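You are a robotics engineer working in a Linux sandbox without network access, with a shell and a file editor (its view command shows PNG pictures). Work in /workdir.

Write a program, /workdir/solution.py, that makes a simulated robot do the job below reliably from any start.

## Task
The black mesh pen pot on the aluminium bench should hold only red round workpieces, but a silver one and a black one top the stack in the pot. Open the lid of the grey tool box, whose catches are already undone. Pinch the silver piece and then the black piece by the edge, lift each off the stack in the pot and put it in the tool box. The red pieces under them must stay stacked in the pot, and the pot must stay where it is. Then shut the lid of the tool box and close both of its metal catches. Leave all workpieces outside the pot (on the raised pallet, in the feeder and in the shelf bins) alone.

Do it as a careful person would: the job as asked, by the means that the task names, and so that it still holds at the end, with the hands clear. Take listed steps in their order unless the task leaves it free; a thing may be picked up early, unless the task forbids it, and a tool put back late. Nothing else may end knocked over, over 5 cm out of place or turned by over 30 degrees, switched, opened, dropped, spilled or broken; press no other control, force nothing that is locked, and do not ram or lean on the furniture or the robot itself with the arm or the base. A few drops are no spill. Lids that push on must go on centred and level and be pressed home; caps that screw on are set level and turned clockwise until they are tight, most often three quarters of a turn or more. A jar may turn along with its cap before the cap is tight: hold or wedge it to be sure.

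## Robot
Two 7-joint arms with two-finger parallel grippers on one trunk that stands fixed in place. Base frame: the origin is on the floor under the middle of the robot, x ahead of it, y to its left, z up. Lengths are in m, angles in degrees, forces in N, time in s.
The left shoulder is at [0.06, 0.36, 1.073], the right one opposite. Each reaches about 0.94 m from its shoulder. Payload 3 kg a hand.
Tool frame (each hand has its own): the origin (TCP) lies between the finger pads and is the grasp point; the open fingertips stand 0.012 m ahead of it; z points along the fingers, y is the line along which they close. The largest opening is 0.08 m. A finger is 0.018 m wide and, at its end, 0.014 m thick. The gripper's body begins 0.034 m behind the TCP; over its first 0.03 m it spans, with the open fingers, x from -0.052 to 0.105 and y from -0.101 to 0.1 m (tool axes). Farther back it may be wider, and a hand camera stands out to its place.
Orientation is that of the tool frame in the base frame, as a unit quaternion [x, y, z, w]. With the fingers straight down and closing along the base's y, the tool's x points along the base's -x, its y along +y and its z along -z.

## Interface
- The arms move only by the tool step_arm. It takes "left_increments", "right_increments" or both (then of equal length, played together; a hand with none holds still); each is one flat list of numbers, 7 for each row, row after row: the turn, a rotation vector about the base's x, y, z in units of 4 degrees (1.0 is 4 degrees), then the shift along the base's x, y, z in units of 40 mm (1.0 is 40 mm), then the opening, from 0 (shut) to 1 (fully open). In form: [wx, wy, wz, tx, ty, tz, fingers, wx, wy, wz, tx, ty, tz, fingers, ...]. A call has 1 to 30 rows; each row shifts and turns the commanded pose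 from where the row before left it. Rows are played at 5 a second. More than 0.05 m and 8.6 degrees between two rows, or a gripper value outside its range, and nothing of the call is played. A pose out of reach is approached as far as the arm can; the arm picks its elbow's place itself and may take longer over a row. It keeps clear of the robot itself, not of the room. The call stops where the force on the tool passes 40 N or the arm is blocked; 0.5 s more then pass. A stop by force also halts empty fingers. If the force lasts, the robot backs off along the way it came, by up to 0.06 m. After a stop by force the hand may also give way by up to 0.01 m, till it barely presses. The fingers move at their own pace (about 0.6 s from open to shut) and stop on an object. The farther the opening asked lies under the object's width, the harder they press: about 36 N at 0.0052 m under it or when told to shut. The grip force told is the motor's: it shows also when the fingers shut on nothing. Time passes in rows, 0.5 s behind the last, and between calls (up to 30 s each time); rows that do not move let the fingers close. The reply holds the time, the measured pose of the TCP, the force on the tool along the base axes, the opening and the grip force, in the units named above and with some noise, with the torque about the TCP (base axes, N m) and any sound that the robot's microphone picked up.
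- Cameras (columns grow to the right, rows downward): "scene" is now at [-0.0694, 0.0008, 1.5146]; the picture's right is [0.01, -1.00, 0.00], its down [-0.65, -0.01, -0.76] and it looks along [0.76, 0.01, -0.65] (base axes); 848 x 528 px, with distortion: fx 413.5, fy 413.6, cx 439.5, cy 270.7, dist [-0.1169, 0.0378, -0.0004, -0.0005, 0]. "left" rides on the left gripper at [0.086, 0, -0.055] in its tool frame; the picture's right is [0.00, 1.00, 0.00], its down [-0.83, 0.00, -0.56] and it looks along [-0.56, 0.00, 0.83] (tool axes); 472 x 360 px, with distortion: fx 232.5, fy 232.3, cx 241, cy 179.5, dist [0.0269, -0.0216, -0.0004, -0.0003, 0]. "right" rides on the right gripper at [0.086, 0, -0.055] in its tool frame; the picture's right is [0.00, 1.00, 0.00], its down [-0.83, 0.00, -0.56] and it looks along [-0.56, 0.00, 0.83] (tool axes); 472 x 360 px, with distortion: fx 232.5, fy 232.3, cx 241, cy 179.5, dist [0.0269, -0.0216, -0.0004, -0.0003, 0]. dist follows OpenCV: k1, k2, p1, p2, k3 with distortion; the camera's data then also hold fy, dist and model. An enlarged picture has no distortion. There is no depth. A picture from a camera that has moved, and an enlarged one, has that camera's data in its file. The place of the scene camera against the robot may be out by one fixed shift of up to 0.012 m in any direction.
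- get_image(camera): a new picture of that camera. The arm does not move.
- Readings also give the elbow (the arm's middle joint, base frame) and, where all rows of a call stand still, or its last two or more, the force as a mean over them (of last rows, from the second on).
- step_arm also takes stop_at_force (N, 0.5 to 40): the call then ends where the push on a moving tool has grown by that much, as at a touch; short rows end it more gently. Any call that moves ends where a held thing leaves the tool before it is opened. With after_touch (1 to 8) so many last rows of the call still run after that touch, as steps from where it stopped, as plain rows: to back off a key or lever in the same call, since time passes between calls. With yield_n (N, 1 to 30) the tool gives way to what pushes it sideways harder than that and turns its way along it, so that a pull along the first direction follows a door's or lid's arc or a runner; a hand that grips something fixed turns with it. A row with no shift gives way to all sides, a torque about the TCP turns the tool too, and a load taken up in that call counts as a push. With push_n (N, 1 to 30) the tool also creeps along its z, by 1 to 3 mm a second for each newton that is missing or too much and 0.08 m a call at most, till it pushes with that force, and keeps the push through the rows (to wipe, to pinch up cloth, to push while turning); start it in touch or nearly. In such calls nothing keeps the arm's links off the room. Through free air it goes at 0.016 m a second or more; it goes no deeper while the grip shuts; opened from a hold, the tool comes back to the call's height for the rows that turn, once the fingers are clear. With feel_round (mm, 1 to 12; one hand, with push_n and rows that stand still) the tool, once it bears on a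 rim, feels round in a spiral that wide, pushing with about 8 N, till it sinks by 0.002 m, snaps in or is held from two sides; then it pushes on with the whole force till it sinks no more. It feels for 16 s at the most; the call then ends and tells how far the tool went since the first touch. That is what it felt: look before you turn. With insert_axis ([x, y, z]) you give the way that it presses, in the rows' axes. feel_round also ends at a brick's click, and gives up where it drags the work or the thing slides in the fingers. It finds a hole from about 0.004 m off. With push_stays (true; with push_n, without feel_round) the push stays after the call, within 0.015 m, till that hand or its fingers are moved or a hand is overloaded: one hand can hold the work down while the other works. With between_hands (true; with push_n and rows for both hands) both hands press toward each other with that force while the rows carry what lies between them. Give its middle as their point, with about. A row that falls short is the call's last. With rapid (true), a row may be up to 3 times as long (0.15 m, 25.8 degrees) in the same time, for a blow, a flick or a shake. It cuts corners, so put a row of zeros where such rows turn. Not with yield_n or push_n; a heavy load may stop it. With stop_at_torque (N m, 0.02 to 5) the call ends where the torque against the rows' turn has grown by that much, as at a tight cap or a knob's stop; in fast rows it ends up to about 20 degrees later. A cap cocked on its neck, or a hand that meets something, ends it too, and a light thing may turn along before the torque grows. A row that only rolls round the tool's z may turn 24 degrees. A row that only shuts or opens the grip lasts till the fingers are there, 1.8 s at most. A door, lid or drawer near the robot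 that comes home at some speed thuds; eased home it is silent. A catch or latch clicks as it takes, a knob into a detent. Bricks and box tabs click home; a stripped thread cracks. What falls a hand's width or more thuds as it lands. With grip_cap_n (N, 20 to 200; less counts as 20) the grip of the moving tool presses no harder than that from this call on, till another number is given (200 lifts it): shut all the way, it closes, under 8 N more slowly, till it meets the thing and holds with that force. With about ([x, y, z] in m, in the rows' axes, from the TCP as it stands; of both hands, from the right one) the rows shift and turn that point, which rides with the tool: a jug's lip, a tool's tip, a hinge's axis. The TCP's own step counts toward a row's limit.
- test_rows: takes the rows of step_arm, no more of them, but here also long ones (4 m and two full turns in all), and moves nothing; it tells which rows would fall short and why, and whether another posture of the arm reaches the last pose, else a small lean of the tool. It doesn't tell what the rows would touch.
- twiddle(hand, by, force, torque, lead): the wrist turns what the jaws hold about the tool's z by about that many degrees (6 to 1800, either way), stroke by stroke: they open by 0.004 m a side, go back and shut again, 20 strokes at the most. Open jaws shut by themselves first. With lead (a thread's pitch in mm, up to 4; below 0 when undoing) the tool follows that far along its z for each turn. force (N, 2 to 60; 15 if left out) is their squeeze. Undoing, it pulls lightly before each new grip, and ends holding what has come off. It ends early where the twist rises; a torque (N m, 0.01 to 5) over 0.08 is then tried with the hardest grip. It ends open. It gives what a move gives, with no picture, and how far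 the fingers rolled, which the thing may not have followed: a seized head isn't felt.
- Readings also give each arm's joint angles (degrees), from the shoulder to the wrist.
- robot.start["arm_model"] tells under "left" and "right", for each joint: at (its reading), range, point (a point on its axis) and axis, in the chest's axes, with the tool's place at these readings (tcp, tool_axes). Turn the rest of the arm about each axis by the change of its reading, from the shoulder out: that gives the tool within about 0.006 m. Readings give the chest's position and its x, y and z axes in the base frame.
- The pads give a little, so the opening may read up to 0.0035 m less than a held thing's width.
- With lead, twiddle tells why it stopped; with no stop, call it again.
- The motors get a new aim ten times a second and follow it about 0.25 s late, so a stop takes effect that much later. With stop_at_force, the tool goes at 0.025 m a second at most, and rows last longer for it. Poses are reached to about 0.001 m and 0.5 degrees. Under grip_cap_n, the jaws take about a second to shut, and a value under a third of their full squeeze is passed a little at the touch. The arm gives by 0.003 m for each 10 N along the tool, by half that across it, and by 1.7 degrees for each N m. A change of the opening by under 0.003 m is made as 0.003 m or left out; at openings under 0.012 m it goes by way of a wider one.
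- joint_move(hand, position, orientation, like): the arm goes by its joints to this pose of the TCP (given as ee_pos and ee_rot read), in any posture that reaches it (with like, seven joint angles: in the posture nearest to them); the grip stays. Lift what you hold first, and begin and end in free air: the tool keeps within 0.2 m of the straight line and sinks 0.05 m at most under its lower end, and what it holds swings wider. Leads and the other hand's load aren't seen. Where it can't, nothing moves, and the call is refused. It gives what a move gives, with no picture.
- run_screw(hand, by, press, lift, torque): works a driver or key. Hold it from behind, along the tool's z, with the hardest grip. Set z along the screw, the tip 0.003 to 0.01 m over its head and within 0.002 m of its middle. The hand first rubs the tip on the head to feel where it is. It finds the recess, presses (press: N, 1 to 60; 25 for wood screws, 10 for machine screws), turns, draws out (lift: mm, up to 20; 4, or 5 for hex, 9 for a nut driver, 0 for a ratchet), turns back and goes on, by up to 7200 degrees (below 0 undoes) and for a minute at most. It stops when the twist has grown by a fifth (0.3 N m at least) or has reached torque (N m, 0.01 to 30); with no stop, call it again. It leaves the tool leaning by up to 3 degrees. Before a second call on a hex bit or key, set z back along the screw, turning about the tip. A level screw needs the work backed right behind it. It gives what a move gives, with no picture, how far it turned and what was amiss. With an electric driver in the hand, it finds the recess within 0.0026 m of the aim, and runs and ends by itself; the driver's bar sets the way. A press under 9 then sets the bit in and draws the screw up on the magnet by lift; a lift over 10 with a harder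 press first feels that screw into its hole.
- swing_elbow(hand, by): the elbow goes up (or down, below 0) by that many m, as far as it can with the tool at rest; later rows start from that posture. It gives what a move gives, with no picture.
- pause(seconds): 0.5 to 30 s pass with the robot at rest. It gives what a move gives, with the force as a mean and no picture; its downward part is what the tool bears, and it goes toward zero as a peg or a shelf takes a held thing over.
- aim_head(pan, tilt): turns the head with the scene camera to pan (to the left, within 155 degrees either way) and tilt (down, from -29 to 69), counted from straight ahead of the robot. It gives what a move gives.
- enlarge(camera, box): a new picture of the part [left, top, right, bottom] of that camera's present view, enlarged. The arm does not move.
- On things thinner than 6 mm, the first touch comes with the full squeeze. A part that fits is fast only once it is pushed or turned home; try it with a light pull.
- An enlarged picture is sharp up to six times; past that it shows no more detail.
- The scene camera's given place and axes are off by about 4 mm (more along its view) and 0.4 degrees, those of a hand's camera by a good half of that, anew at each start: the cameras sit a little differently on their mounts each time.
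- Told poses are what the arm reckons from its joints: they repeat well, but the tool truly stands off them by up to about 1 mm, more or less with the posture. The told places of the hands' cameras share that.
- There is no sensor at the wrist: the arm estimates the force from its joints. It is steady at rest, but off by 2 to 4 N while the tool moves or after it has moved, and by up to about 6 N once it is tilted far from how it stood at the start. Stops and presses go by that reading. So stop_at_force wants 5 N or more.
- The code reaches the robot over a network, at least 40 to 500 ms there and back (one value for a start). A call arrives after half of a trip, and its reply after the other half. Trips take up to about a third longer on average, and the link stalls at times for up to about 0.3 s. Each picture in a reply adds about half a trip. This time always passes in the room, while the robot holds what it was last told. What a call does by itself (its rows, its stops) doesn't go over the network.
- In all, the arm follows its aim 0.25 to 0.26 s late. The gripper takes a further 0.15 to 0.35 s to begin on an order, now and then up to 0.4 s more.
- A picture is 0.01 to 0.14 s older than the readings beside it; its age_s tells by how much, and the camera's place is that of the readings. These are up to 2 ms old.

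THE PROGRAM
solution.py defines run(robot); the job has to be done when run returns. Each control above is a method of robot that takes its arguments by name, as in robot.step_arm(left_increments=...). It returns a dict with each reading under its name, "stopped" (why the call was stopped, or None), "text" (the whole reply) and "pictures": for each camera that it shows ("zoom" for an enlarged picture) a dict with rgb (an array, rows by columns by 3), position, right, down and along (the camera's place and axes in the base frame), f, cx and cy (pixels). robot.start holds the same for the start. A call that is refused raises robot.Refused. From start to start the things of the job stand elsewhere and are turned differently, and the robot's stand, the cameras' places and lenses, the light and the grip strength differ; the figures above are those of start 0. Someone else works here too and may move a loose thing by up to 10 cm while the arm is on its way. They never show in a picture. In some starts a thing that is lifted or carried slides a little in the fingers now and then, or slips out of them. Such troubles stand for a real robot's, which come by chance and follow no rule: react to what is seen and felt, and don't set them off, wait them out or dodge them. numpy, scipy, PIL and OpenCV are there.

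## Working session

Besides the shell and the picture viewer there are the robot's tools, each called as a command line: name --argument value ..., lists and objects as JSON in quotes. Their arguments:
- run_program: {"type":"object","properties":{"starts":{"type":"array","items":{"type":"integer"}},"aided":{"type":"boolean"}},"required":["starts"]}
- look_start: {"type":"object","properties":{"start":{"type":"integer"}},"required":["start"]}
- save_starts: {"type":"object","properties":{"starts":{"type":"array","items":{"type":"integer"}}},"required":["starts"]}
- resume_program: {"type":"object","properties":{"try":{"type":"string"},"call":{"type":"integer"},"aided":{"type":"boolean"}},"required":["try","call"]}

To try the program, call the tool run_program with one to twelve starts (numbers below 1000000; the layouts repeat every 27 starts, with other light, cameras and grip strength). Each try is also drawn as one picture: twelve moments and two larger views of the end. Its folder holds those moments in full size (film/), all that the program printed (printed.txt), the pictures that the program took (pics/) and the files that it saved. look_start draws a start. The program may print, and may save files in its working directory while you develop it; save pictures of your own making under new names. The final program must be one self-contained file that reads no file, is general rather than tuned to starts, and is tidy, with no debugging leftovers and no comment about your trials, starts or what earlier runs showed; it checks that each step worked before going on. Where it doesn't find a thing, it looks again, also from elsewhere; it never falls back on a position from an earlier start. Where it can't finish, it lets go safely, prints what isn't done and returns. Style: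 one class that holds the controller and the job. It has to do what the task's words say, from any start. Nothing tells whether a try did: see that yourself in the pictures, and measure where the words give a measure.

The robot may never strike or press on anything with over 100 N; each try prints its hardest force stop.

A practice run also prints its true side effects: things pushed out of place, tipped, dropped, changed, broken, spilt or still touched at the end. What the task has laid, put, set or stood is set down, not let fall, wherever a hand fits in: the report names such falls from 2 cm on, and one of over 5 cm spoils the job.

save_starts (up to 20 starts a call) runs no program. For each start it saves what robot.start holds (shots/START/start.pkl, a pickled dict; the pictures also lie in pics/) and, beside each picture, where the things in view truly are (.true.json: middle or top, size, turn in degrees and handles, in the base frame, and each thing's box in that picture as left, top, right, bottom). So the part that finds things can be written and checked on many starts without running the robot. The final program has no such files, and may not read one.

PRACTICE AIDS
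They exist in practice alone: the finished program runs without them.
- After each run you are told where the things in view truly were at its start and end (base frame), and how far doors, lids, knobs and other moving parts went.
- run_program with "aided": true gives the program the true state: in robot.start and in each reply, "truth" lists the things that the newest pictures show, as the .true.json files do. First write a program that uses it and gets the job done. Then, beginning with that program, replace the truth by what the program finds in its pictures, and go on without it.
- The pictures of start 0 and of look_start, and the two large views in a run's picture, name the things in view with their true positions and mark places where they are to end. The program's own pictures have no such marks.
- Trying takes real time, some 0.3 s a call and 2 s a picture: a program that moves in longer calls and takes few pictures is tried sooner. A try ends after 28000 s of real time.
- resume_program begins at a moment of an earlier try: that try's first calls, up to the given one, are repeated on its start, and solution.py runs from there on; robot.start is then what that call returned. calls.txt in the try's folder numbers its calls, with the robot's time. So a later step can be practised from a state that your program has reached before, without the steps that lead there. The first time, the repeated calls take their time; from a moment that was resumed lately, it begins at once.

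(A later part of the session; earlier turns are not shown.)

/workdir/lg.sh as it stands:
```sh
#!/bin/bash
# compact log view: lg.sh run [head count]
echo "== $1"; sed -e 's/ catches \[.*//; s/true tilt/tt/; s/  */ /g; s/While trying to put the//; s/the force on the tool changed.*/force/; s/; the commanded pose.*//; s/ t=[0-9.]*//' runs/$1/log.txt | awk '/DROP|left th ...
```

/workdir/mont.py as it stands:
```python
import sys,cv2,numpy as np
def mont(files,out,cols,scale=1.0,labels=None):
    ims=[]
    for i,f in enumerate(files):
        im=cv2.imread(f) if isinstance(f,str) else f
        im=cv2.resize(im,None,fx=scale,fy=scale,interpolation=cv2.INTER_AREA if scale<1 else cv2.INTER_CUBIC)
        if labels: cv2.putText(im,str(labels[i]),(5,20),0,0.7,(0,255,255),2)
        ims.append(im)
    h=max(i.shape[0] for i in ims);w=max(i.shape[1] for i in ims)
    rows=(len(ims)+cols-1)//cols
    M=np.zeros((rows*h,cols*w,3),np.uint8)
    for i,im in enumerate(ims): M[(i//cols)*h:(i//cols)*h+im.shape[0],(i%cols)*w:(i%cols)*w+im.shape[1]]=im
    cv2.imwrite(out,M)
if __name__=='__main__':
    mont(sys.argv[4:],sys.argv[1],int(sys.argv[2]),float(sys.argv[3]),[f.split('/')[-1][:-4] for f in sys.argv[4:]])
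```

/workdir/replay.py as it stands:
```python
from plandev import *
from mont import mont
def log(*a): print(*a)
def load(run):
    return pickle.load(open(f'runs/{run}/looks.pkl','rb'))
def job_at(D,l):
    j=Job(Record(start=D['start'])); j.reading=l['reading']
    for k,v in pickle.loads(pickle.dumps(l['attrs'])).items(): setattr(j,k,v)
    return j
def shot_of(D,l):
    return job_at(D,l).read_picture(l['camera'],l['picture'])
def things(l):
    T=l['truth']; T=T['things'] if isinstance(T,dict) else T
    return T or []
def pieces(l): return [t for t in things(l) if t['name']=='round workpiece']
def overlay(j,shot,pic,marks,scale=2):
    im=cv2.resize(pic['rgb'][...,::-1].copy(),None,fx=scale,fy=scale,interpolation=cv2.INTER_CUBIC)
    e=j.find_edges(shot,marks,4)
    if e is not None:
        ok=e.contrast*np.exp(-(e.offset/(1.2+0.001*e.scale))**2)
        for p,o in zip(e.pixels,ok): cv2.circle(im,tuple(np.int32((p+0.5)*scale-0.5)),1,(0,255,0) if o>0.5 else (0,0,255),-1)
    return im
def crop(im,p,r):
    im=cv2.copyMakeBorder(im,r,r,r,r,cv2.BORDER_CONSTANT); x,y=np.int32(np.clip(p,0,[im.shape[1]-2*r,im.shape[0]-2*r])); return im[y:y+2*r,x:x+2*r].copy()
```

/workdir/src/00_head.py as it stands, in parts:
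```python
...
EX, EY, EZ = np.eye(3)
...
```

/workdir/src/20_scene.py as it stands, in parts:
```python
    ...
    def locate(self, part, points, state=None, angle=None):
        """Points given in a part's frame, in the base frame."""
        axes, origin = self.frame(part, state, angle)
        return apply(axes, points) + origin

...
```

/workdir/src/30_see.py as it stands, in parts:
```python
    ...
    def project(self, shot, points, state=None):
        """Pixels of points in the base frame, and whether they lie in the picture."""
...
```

run_program --starts '[0,1,4,9,14,19]' --aided true

```text
start 0: the program ran to its end; ended at 681 s after 330 calls; force stops 0; side effects: none; picture: runs/021_start0/film.png
truly, at the start (base frame, m): tool box lid middle [0.564, -0.193, 0.946], turned to -0.0 degrees (shut 0.0, open 105.0); round workpiece middle [0.58, 0.16, 0.897], turned -90.0 degrees; tool box middle [0.563, -0.195, 0.841], turned 62.0 degrees; round workpiece middle [0.58, 0.16, 0.874], turned -90.0 degrees; tool box left catch middle [0.404, -0.254, 0.861], turned to 100.0 degrees (shut 0.0, open 100.0); tool box right catch middle [0.6, -0.361, 0.861], turned to 100.0 degrees (shut 0.0, open 100.0); round workpiece middle [0.58, 0.16, 0.852], turned -90.0 degrees
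truly, at the end (base frame, m): tool box lid middle [0.564, -0.189, 0.946], turned to -0.0 degrees (shut 0.0, open 105.0); round workpiece middle [0.508, -0.13, 0.804], turned -27.0 degrees; tool box middle [0.563, -0.191, 0.841], turned 62.0 degrees; round workpiece middle [0.531, -0.195, 0.795], turned -119.0 degrees; tool box left catch middle [0.414, -0.233, 0.901], turned to 0.0 degrees (shut 0.0, open 100.0); tool box right catch middle [0.611, -0.339, 0.901], turned to 0.0 degrees (shut 0.0, open 100.0); round workpiece middle [0.577, 0.161, 0.852], turned -96.0 degrees
truly, parts that move: tool box lid turns from 0 (shut) to 105 (open) degrees: -0 at the start, -0 to 105 on the way, -0 at the end; tool box left catch turns from 0 (shut) to 100 (open) degrees: 100 at the start, -0 to 100 on the way, 0 at the end; tool box right catch turns from 0 (shut) to 100 (open) degrees: 100 at the start, -0 to 100 on the way, 0 at the end; emergency stop button slides from 0 (shut) to 6 (open) mm: 0 at the start, 0 to 0 on the way, 0 at the end; main switch turns from 0 (shut) to 90 (open) degrees: 0 at the start, 0 to 0 on the way, 0 at the end; clip handle turns from -1 (shut) to 23 (open) degrees: -1.1 at the start, -1.1 to -1.1 on the way, -1.1 at the end; top bench drawer unit drawer slides from 0 (shut) to 455 (open) mm: 0 at the start, 0 to 0 on the way, 0 at the end; FEED key slides from 0 (shut) to 2 (open) mm: -0 at the start, -0 to -0 on the way, -0 at the end
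While trying to put the silver piece in the box: the piece is not between the fingers.
While trying to put the silver piece in the box: the silver piece was not found.
While trying to put the silver piece in the box: the left hand met something on its way down.
While trying to put the silver piece in the box: the left hand met something on its way down.
While trying to put the black piece in the box: the piece is not between the fingers.
The job is done.

start 1: the program ran to its end; ended at 431 s after 196 calls; force stops 0; side effects: none; picture: runs/021_start1/film.png
truly, at the start (base frame, m): tool box lid middle [0.432, -0.124, 0.946], turned to -0.0 degrees (shut 0.0, open 105.0); round workpiece middle [0.48, 0.21, 0.897], turned -90.0 degrees; tool box middle [0.43, -0.125, 0.841], turned 7.0 degrees; round workpiece middle [0.48, 0.21, 0.874], turned -90.0 degrees; tool box left catch middle [0.289, -0.03, 0.861], turned to 100.0 degrees (shut 0.0, open 100.0); tool box right catch middle [0.317, -0.252, 0.861], turned to 100.0 degrees (shut 0.0, open 100.0); round workpiece middle [0.48, 0.21, 0.852], turned -90.0 degrees
truly, at the end (base frame, m): tool box lid middle [0.435, -0.122, 0.946], turned to -0.0 degrees (shut 0.0, open 105.0); tool box middle [0.433, -0.122, 0.841], turned 7.0 degrees; tool box left catch middle [0.313, -0.025, 0.901], turned to 0.0 degrees (shut 0.0, open 100.0); tool box right catch middle [0.341, -0.247, 0.901], turned to 0.0 degrees (shut 0.0, open 100.0); round workpiece middle [0.482, 0.211, 0.852], turned -90.0 degrees
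truly, parts that move: tool box lid turns from 0 (shut) to 105 (open) degrees: -0 at the start, -0 to 105 on the way, -0 at the end; tool box left catch turns from 0 (shut) to 100 (open) degrees: 100 at the start, -0 to 100 on the way, 0 at the end; tool box right catch turns from 0 (shut) to 100 (open) degrees: 100 at the start, -0 to 100 on the way, 0 at the end; main switch turns from 0 (shut) to 90 (open) degrees: 0 at the start, 0 to 0 on the way, 0 at the end; FEED key slides from 0 (shut) to 2 (open) mm: -0 at the start, -0 to -0 on the way, -0 at the end; TEST key slides from 0 (shut) to 2 (open) mm: -0 at the start, -0 to -0 on the way, -0 at the end; emergency stop button slides from 0 (shut) to 6 (open) mm: 0 at the start, 0 to 0 on the way, 0 at the end; top bench drawer unit drawer slides from 0 (shut) to 455 (open) mm: 0 at the start, 0 to 0 on the way, 0 at the end
While trying to put the silver piece in the box: the piece is not between the fingers.
While trying to put the black piece in the box: the piece is not between the fingers.
The job is done.

start 4: the program ran to its end; ended at 765 s after 335 calls; force stops 0; side effects: pen pot was to be left alone; picture: runs/021_start4/film.png
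truly, at the start (base frame, m): tool box lid middle [0.469, -0.114, 0.946], turned to -0.0 degrees (shut 0.0, open 105.0); round workpiece middle [0.48, 0.21, 0.897], turned -90.0 degrees; tool box middle [0.467, -0.114, 0.841], turned -18.0 degrees; round workpiece middle [0.48, 0.21, 0.874], turned -90.0 degrees; tool box left catch middle [0.379, 0.032, 0.861], turned to 100.0 degrees (shut 0.0, open 100.0); tool box right catch middle [0.311, -0.182, 0.861], turned to 100.0 degrees (shut 0.0, open 100.0); round workpiece middle [0.48, 0.21, 0.852], turned -90.0 degrees
truly, at the end (base frame, m): tool box lid middle [0.633, -0.164, 0.994], turned to 105.0 degrees (shut 0.0, open 105.0); round workpiece middle [0.459, -0.029, 0.795], turned 96.0 degrees; tool box middle [0.468, -0.112, 0.841], turned -18.0 degrees; round workpiece middle [0.484, 0.198, 0.86], turned 4.0 degrees; tool box left catch middle [0.38, 0.034, 0.861], turned to 100.0 degrees (shut 0.0, open 100.0); tool box right catch middle [0.312, -0.18, 0.861], turned to 100.0 degrees (shut 0.0, open 100.0); round workpiece middle [0.489, 0.165, 0.852], turned -99.0 degrees
truly, parts that move: tool box lid turns from 0 (shut) to 105 (open) degrees: -0 at the start, -0 to 105 on the way, 105 at the end; tool box left catch turns from 0 (shut) to 100 (open) degrees: 100 at the start, 100 to 100 on the way, 100 at the end; tool box right catch turns from 0 (shut) to 100 (open) degrees: 100 at the start, 100 to 100 on the way, 100 at the end; top bench drawer unit drawer slides from 0 (shut) to 455 (open) mm: 0 at the start, 0 to 0 on the way, 0 at the end; main switch turns from 0 (shut) to 90 (open) degrees: 0 at the start, 0 to 0 on the way, 0 at the end; FEED key slides from 0 (shut) to 2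 (open) mm: -0 at the start, -0 to -0 on the way, -0 at the end; emergency stop button slides from 0 (shut) to 6 (open) mm: 0 at the start, 0 to 0 on the way, 0 at the end; TEST key slides from 0 (shut) to 2 (open) mm: -0 at the start, -0 to -0 on the way, -0 at the end
While trying to put the silver piece in the box: the piece is not between the fingers.
While trying to put the black piece in the box: the piece is not between the fingers.
While trying to put the black piece in the box: the black piece was not found.
While trying to put the black piece in the box: the black piece was not found.
While trying to put the black piece in the box: the black piece was not found.
While trying to put the black piece in the box: the black piece was not found.
Not done: put the black piece in the box; shut the lid; close the left catch; close the right catch.

start 9: the program ran to its end; ended at 392 s after 207 calls; force stops 0; side effects: none; picture: runs/021_start9/film.png
truly, at the start (base frame, m): tool box lid middle [0.588, -0.069, 0.946], turned to -0.0 degrees (shut 0.0, open 105.0); round workpiece middle [0.58, 0.21, 0.897], turned -90.0 degrees; tool box middle [0.588, -0.067, 0.841], turned -107.0 degrees; round workpiece middle [0.58, 0.21, 0.874], turned -90.0 degrees; tool box left catch middle [0.732, 0.023, 0.861], turned to 100.0 degrees (shut 0.0, open 100.0); tool box right catch middle [0.518, 0.088, 0.861], turned to 100.0 degrees (shut 0.0, open 100.0); round workpiece middle [0.58, 0.21, 0.852], turned -90.0 degrees
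truly, at the end (base frame, m): tool box lid middle [0.587, -0.077, 0.946], turned to -0.0 degrees (shut 0.0, open 105.0); tool box middle [0.588, -0.075, 0.841], turned -107.0 degrees; tool box right catch middle [0.511, 0.06, 0.901], turned to 0.0 degrees (shut 0.0, open 100.0); round workpiece middle [0.581, 0.21, 0.852], turned -91.0 degrees
truly, parts that move: tool box lid turns from 0 (shut) to 105 (open) degrees: -0 at the start, -0 to 105 on the way, -0 at the end; tool box left catch turns from 0 (shut) to 100 (open) degrees: 100 at the start, -0 to 100 on the way, 0 at the end; tool box right catch turns from 0 (shut) to 100 (open) degrees: 100 at the start, -0 to 100 on the way, 0 at the end; main switch turns from 0 (shut) to 90 (open) degrees: 0 at the start, 0 to 0 on the way, 0 at the end; top bench drawer unit drawer slides from 0 (shut) to 455 (open) mm: 0 at the start, 0 to 0 on the way, 0 at the end; FEED key slides from 0 (shut) to 2 (open) mm: -0 at the start, -0 to -0 on the way, -0 at the end; TEST key slides from 0 (shut) to 2 (open) mm: -0 at the start, -0 to -0 on the way, -0 at the end; emergency stop button slides from 0 (shut) to 6 (open) mm: 0 at the start, 0 to 0 on the way, 0 at the end
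While trying to put the silver piece in the box: the piece is not between the fingers.
While trying to put the black piece in the box: the piece is not between the fingers.
The job is done.

start 14: the program ran to its end; ended at 387 s after 206 calls; force stops 0; side effects: none; picture: runs/021_start14/film.png
truly, at the start (base frame, m): tool box lid middle [0.48, -0.176, 0.946], turned to -0.0 degrees (shut 0.0, open 105.0); round workpiece middle [0.48, 0.16, 0.897], turned -90.0 degrees; tool box middle [0.478, -0.177, 0.841], turned 23.0 degrees; round workpiece middle [0.48, 0.16, 0.874], turned -90.0 degrees; tool box left catch middle [0.317, -0.123, 0.861], turned to 100.0 degrees (shut 0.0, open 100.0); tool box right catch middle [0.404, -0.33, 0.861], turned to 100.0 degrees (shut 0.0, open 100.0); round workpiece middle [0.48, 0.16, 0.852], turned -90.0 degrees
truly, at the end (base frame, m): tool box lid middle [0.484, -0.172, 0.946], turned to -0.0 degrees (shut 0.0, open 105.0); tool box middle [0.483, -0.173, 0.841], turned 23.0 degrees; tool box left catch middle [0.34, -0.113, 0.901], turned to 0.0 degrees (shut 0.0, open 100.0); tool box right catch middle [0.428, -0.318, 0.901], turned to 0.0 degrees (shut 0.0, open 100.0); round workpiece middle [0.482, 0.159, 0.852], turned -89.0 degrees
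truly, parts that move: tool box lid turns from 0 (shut) to 105 (open) degrees: -0 at the start, -0 to 105 on the way, -0 at the end; tool box left catch turns from 0 (shut) to 100 (open) degrees: 100 at the start, -0 to 100 on the way, 0 at the end; tool box right catch turns from 0 (shut) to 100 (open) degrees: 100 at the start, -0 to 100 on the way, 0 at the end; main switch turns from 0 (shut) to 90 (open) degrees: 0 at the start, 0 to 0 on the way, 0 at the end; FEED key slides from 0 (shut) to 2 (open) mm: -0 at the start, -0 to -0 on the way, -0 at the end; TEST key slides from 0 (shut) to 2 (open) mm: -0 at the start, -0 to -0 on the way, -0 at the end; emergency stop button slides from 0 (shut) to 6 (open) mm: 0 at the start, 0 to 0 on the way, 0 at the end; top bench drawer unit drawer slides from 0 (shut) to 455 (open) mm: 0 at the start, 0 to 0 on the way, 0 at the end
While trying to put the silver piece in the box: the piece is not between the fingers.
While trying to put the black piece in the box: the piece is not between the fingers.
The job is done.

start 19: the program ran to its end; ended at 675 s after 278 calls; force stops 0; side effects: none; picture: runs/021_start19/film.png
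truly, at the start (base frame, m): tool box lid middle [0.522, -0.161, 0.946], turned to -0.0 degrees (shut 0.0, open 105.0); round workpiece middle [0.53, 0.26, 0.897], turned -90.0 degrees; tool box middle [0.523, -0.163, 0.841], turned 100.0 degrees; round workpiece middle [0.53, 0.26, 0.874], turned -90.0 degrees; tool box left catch middle [0.436, -0.309, 0.861], turned to 100.0 degrees (shut 0.0, open 100.0); tool box right catch middle [0.656, -0.269, 0.861], turned to 100.0 degrees (shut 0.0, open 100.0); round workpiece middle [0.53, 0.26, 0.852], turned -90.0 degrees
truly, at the end (base frame, m): tool box lid middle [0.492, 0.008, 0.994], turned to 105.0 degrees (shut 0.0, open 105.0); round workpiece middle [0.519, 0.242, 0.883], turned 5.0 degrees; tool box middle [0.522, -0.163, 0.841], turned 100.0 degrees; round workpiece middle [0.538, 0.273, 0.874], turned -91.0 degrees; tool box left catch middle [0.435, -0.309, 0.861], turned to 100.0 degrees (shut 0.0, open 100.0); tool box right catch middle [0.655, -0.269, 0.861], turned to 100.0 degrees (shut 0.0, open 100.0); round workpiece middle [0.532, 0.261, 0.852], turned -90.0 degrees
truly, parts that move: tool box lid turns from 0 (shut) to 105 (open) degrees: -0 at the start, -0 to 105 on the way, 105 at the end; tool box left catch turns from 0 (shut) to 100 (open) degrees: 100 at the start, 100 to 100 on the way, 100 at the end; tool box right catch turns from 0 (shut) to 100 (open) degrees: 100 at the start, 100 to 100 on the way, 100 at the end; emergency stop button slides from 0 (shut) to 6 (open) mm: 0 at the start, 0 to 0 on the way, 0 at the end; TEST key slides from 0 (shut) to 2 (open) mm: -0 at the start, -0 to -0 on the way, -0 at the end; main switch turns from 0 (shut) to 90 (open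) degrees: 0 at the start, 0 to 0 on the way, 0 at the end; top bench drawer unit drawer slides from 0 (shut) to 455 (open) mm: 0 at the start, 0 to 0 on the way, 0 at the end; FEED key slides from 0 (shut) to 2 (open) mm: -0 at the start, -0 to -0 on the way, -0 at the end
While trying to put the silver piece in the box: the piece is not between the fingers.
While trying to put the silver piece in the box: the silver piece was not found.
While trying to put the silver piece in the box: the silver piece was not found.
While trying to put the silver piece in the box: the silver piece was not found.
While trying to put the silver piece in the box: the silver piece was not found.
Not done: put the silver piece in the box; put the black piece in the box; shut the lid; close the left catch; close the right catch.
```

```bash
cd /workdir; sed -i "s/grep -v '^box.\* ok/grep -v 'follow #\\\\|travel post\\\\|^box.* ok/" lg.sh; cat lg.sh | tail -1; ./lg.sh 021_start0 75; ./lg.sh 021_start19 14;  ./lg.sh 021_start4 60 | awk '/DROP/{n++} n>1' | head -16
```

```text
echo "== $1"; sed -e 's/ catches \[.*//; s/true tilt/tt/; s/  */ /g; s/While trying to put the//; s/the force on the tool changed.*/force/; s/; the commanded pose.*//; s/ t=[0-9.]*//' runs/$1/log.txt | awk '/DROP|left the tool/{f=1} f' | grep -v 'follow #\|travel post\|^box.* ok\|^pot.* ok' | cut -c1-130 | head -${2:-50}
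== 021_start0
DROP at [0.595 0.162 1.017]
 #48 step_arm heard: thud
>>>  silver piece in the box: the piece is not between the fingers.
 inspect [0.579 0.16 0.885] 0.035 1
piece #61 ok [0.6, 0.58, 0.55] at [0.563 0.157 0.872] tilt 1 err [-1. -1.2 -2. ] tt 3
piece #66 ok [0.58, 0.51, 0.45] at [0.563 0.157 0.873] tilt 1 err [-0.7 -0.6 -1.1] tt 3
 looks silver False
 inspect [0.622 0.182 0.794] 0.08 1
piece #74 ok [0.46, 0.43, 0.42] at [0.579 0.105 0.811] tilt 90 err [ -1. -54.8 4.3] tt 0
piece #77 FAIL [0.27, 0.27, 0.26] at [0.579 0.105 0.811] tilt 90 err [ -1. -54.8 4.3] tt 0
 inspect [0.622 0.134 0.794] 0.08 1
piece #79 ok [0.43, 0.43, 0.42] at [0.603 0.21 0.802] tilt 90 err [22.6 49.8 -5.1] tt 0
piece #82 FAIL [0.28, 0.28, 0.24] at [0.603 0.21 0.802] tilt 90 err [22.6 49.8 -5.1] tt 1
 inspect [0.598 0.054 0.794] 0.08 1
piece #85 ok [0.4, 0.36, 0.36] at [0.548 0.115 0.802] tilt 90 err [-31.7 -45.1 -5.4] tt 1
piece #90 FAIL [0.28, 0.26, 0.25] at [0.548 0.115 0.802] tilt 90 err [-32.7 -45.1 -5.4] tt 0
 inspect [0.686 0.086 0.794] 0.08 1
piece #98 FAIL [0.28, 0.26, 0.26] at [0.548 0.115 0.802] tilt 90 err [-32.7 -44.1 -5.4] tt 0
 inspect [0.662 0.006 0.794] 0.08 1
piece #105 FAIL [0.33, 0.33, 0.24] at [0.548 0.115 0.802] tilt 90 err [-32.7 -44.1 -5.4] tt 0
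 inspect [ 0.478 -0.042 0.794] 0.08 1
piece #110 FAIL [0.32, 0.32, 0.31] at [0.548 0.115 0.802] tilt 90 err [-32.7 -44.1 -5.4] tt 0
 inspect [ 0.446 -0.026 0.794] 0.08 1
piece #117 FAIL [0.31, 0.3, 0.29] at [0.548 0.115 0.802] tilt 90 err [-32.7 -44.1 -5.4] tt 0
 inspect [ 0.55 -0.082 0.794] 0.08 1
piece #120 FAIL [0.24, 0.21, 0.21] at [0.548 0.115 0.802] tilt 90 err [-32.7 -44.1 -5.4] tt 0
 inspect [ 0.622 -0.122 0.794] 0.08 1
piece #123 FAIL [0.17, 0.16, 0.16] at [0.548 0.115 0.802] tilt 90 err [-32.7 -44.1 -5.4] tt 0
 inspect [ 0.478 -0.122 0.794] 0.08 1
piece #126 FAIL [0.29, 0.27, 0.23] at [0.548 0.115 0.802] tilt 90 err [-32.7 -44.1 -5.4] tt 0
>>>  silver piece in the box: the silver piece was not found.
 inspect [0.58 0.16 0.885] 0.035 1
piece #134 ok [0.45, 0.42, 0.42] at [0.595 0.154 0.881] tilt 88 err [-0.9 -0.6 -0.9] tt 90
piece #139 ok [0.48, 0.4, 0.38] at [0.595 0.155 0.881] tilt 89 err [-0.9 -0.2 -0.8] tt 90
PLAN pick_route left cost 4.0 [271.091, 8.0] [37, 27, 218, 50]
piece #144 ok [0.48] at [0.596 0.154 0.881] tilt 87 err [-0.1 -1. -1.2] tt 90
piece #148 ok [0.41] at [0.596 0.154 0.881] tilt 88 err [ 0.4 -0.7 -0.9] tt 90
 #150 step_arm stopped in row 8 (left hand): force
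 #151 step_arm stopped in row 2 (left hand): force
>>>  silver piece in the box: the left hand met something on its way down.
 inspect [0.58 0.16 0.885] 0.035 1
piece #161 ok [0.43, 0.4, 0.39] at [0.595 0.155 0.881] tilt 88 err [-0.8 -0.5 -1. ] tt 90
piece #166 ok [0.45, 0.43, 0.37] at [0.595 0.155 0.881] tilt 89 err [-0.7 0. -0.6] tt 90
PLAN pick_route left cost 3.4 [270.767, 8.0] [37, 49, 228, 27]
piece #173 ok [0.49] at [0.596 0.154 0.881] tilt 88 err [-0. -1.1 -0.9] tt 90
piece #177 ok [0.45] at [0.597 0.155 0.881] tilt 88 err [ 0.8 -0.2 -0.7] tt 90
 #179 step_arm stopped in row 8 (left hand): force
 #180 step_arm stopped in row 2 (left hand): force
>>>  silver piece in the box: the left hand met something on its way down.
 inspect [0.58 0.16 0.885] 0.035 1
piece #193 ok [0.45, 0.44, 0.43] at [0.59 0.17 0.924] tilt 54 err [-5.9 14.5 41.6] tt 90
piece #198 ok [0.48, 0.41, 0.38] at [0.595 0.155 0.881] tilt 89 err [-0.7 -0.1 -0.8] tt 90
PLAN pick_route left cost 3.8 [0.537, 0.0] [13, 36, 227, 26]
piece #204 ok [0.39] at [0.596 0.155 0.881] tilt 88 err [ 0.4 0.3 -1.1] tt 90
piece #208 ok [0.43] at [0.598 0.155 0.881] tilt 88 err [ 1.8 0.1 -1.3] tt 90
 #210 step_arm stopped in row 9 (left hand): force
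 grip #212 0.039 36.6 at [0.5977, 0.1545, 0.8905]
piece #214 ok [0.63, 0.58, 0.42] at [0.596 0.156 0.955] tilt 89 err [ 1.2 -0.3 -0.5] tt 90
 HOLD [1.4 0.3 8.8] slid 0.4
PLAN stow_route left cost 1.1 [0.025, 0.075, 0.0, 0.0, 0.0] [11, 54, 81, 28]
piece #220 ok [0.74, 0.71, 0.46] at [ 0.509 -0.134 0.953] tilt 90 err [-0.6 0.2 -1.1] tt 90
 HOLD [ 1.7 -0.2 8.4] slid -0.4
 #222 step_arm stopped in row 8 (left hand): force
piece #226 ok [0.61, 0.58, 0.39] at [ 0.507 -0.132 0.802] tilt 90 err [-0.4 -0.3 -1.9] tt 90
PLAN pick_route left cost 3.0 [30.0, 0.0] [23, 41, 228, 27]
piece #238 ok [0.68] at [0.564 0.16 0.873] tilt 0 err [-1.3 0.6 -0.7] tt 8
piece #241 ok [0.55] at [0.565 0.16 0.873] tilt 0 err [ 0.3 0.5 -0.7] tt 8
 #243 step_arm stopped in row 9 (left hand): force
 grip #245 0.0388 36.0 at [0.5655, 0.1597, 0.8906]
piece #247 ok [0.56, 0.53, 0.48] at [0.566 0.16 0.946] tilt 1 err [ 1.5 0.6 -0.2] tt 8
 HOLD [-0.2 -0.6 17.3] slid 1.6
PLAN stow_route left cost 1.4 [0.025, -0.03, 0.0, 0.0, 0.0] [9, 65, 148, 25]
DROP at [0.571 0.163 0.97 ]
>>>  black piece in the box: the piece is not between the fingers.
 inspect [0.579 0.159 0.862] 0.035 1
== 021_start19
DROP at [0.52 0.247 1.024]
 #47 step_arm heard: thud
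>>>  silver piece in the box: the piece is not between the fingers.
 inspect [0.529 0.257 0.885] 0.035 1
piece #59 ok [0.66, 0.65, 0.6] at [0.537 0.278 0.886] tilt 18 err [-0.8 5.4 11.8] tt 3
piece #63 ok [0.6, 0.57, 0.51] at [0.539 0.274 0.873] tilt 1 err [ 0.6 1.2 -1.3] tt 3
 looks silver False
 inspect [0.566 0.222 0.794] 0.08 1
piece #72 ok [0.43, 0.36, 0.36] at [0.521 0.207 0.811] tilt 89 err [ -9.5 -53.3 4. ] tt 0
piece #75 FAIL [0.19, 0.19, 0.18] at [0.521 0.207 0.811] tilt 89 err [ -9.5 -53.3 4. ] tt 0
 inspect [0.606 0.35 0.794] 0.035 1
piece #78 FAIL [0.31, 0.3, 0.27] at [0.521 0.207 0.811] tilt 89 err [ -9.5 -53.3 4. ] tt 0
 inspect [ 0.582 -0.058 0.794] 0.08 1
piece #84 FAIL [0.24, 0.23, 0.23] at [0.521 0.207 0.811] tilt 89 err [ -9.5 -53.3 4. ] tt 0
DROP at [0.493 0.198 0.975]
>>>  black piece in the box: the piece is not between the fingers.
 inspect [0.483 0.18 0.862] 0.035 1
piece #121 ok [0.52, 0.5, 0.49] at [0.484 0.198 0.869] tilt 73 err [-0.5 0.1 8.9] tt 94
piece #124 FAIL [0.44, 0.44, 0.4] at [0.484 0.198 0.869] tilt 73 err [-0.5 0.1 8.9] tt 94
 inspect [0.478 0.23 0.794] 0.035 1
piece #133 FAIL [0.18, 0.15, 0.12] at [0.484 0.198 0.869] tilt 73 err [-0.5 0.1 8.9] tt 94
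 inspect [0.462 0.134 0.794] 0.035 1
piece #136 FAIL [0.22, 0.21, 0.2] at [0.484 0.198 0.869] tilt 73 err [-0.5 0.1 8.9] tt 94
 inspect [0.446 0.214 0.794] 0.035 1
piece #139 FAIL [0.23, 0.19, 0.14] at [0.484 0.198 0.869] tilt 73 err [-0.5 0.1 8.9] tt 94
 inspect [0.534 0.142 0.794] 0.035 1
piece #142 FAIL [0.29, 0.28, 0.26] at [0.484 0.198 0.869] tilt 73 err [-0.5 0.1 8.9] tt 94
 inspect [0.51 0.246 0.794] 0.035 1
piece #145 FAIL [0.15, 0.15, 0.11] at [0.484 0.198 0.869] tilt 73 err [-0.5 0.1 8.9] tt 94
 inspect [0.542 0.262 0.794] 0.035 1
```

```bash
cd /workdir; export OMP_NUM_THREADS=1; ./lg.sh 021_start4 22;  cat > show.py <<'E'
from replay import *
# show.py r scale run:n ...   crops round the pot
r,sc=int(sys.argv[1]),float(sys.argv[2]); ims=[];lab=[];cache={}
for a in sys.argv[3:]:
    run,ns=a.split(':'); D=cache.setdefault(run,load(run))
    for l in D['looks']:
        if str(l['n']) in ns.split(','):
            j=job_at(D,l); sh=shot_of(D,l); p=j.project(sh,j.locate('pot',0.1*EZ))[0] if r else None
            im=l['picture']['rgb'][...,::-1].copy()
            ims.append(cv2.resize(crop(im,p,r) if r else im,None,fx=sc,fy=sc,interpolation=cv2.INTER_CUBIC)); lab.append(run[-2:]+':%d'%l['n'])
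mont(ims,'v/a.png',max(1,int(1700//ims[0].shape[1])),1.0,lab)
E
python3 show.py 70 2.4 021_start0:61,66,148 021_start19:59,63 021_start4:121,124
```

```text
== 021_start4
DROP at [0.487 0.171 0.989]
 #44 step_arm heard: thud
>>>  silver piece in the box: the piece is not between the fingers.
 inspect [0.479 0.21 0.885] 0.035 1
piece #54 ok [0.65, 0.63, 0.63] at [0.479 0.229 0.88 ] tilt 0 err [1. 3.6 6.3] tt 7
piece #57 ok [0.61, 0.56, 0.54] at [0.478 0.225 0.873] tilt 1 err [-0.3 0.5 -1.2] tt 7
 looks silver False
 inspect [0.566 0.166 0.794] 0.035 1
piece #65 ok [0.59, 0.57, 0.53] at [0.577 0.175 0.793] tilt 1 err [1.3 0.8 1.8] tt 180
piece #69 ok [0.6, 0.53, 0.47] at [0.577 0.174 0.792] tilt 0 err [0.9 0.4 1. ] tt 180
PLAN pick_route left cost 3.2 [200.337, 8.0] [19, 71, 204, 52]
piece #75 ok [0.66] at [0.577 0.174 0.791] tilt 0 err [0.8 0.3 0.3] tt 180
piece #79 ok [0.62] at [0.577 0.174 0.791] tilt 1 err [0.7 0.3 0.3] tt 180
 grip #82 0.0392 29.9 at [0.5753, 0.1742, 0.7962]
piece #84 ok [0.73, 0.71, 0.63] at [0.586 0.177 0.864] tilt 2 err [-1.1 -0.2 -0.5] tt 180
 HOLD [0.6 0.5 5.4] slid 0.4
PLAN stow_route left cost 1.6 [-0.04, 0.075, 180.0, 8.0, 0.0] [9, 56, 191, 54]
piece #89 ok [0.8, 0.8, 0.74] at [ 0.466 -0.032 0.943] tilt 0 err [-1.6 -0.8 -0.8] tt 180
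 HOLD [0.5 0.4 5.8] slid 0.4
 #91 step_arm stopped in row 8 (left hand): force
piece #95 ok [0.54, 0.36, 0.35] at [ 0.459 -0.029 0.794] tilt 1 err [-0.4 -0. -1.1] tt 180
PLAN pick_route left cost 1.7 [0.0, 0.0] [25, 155, 190, 26]
```

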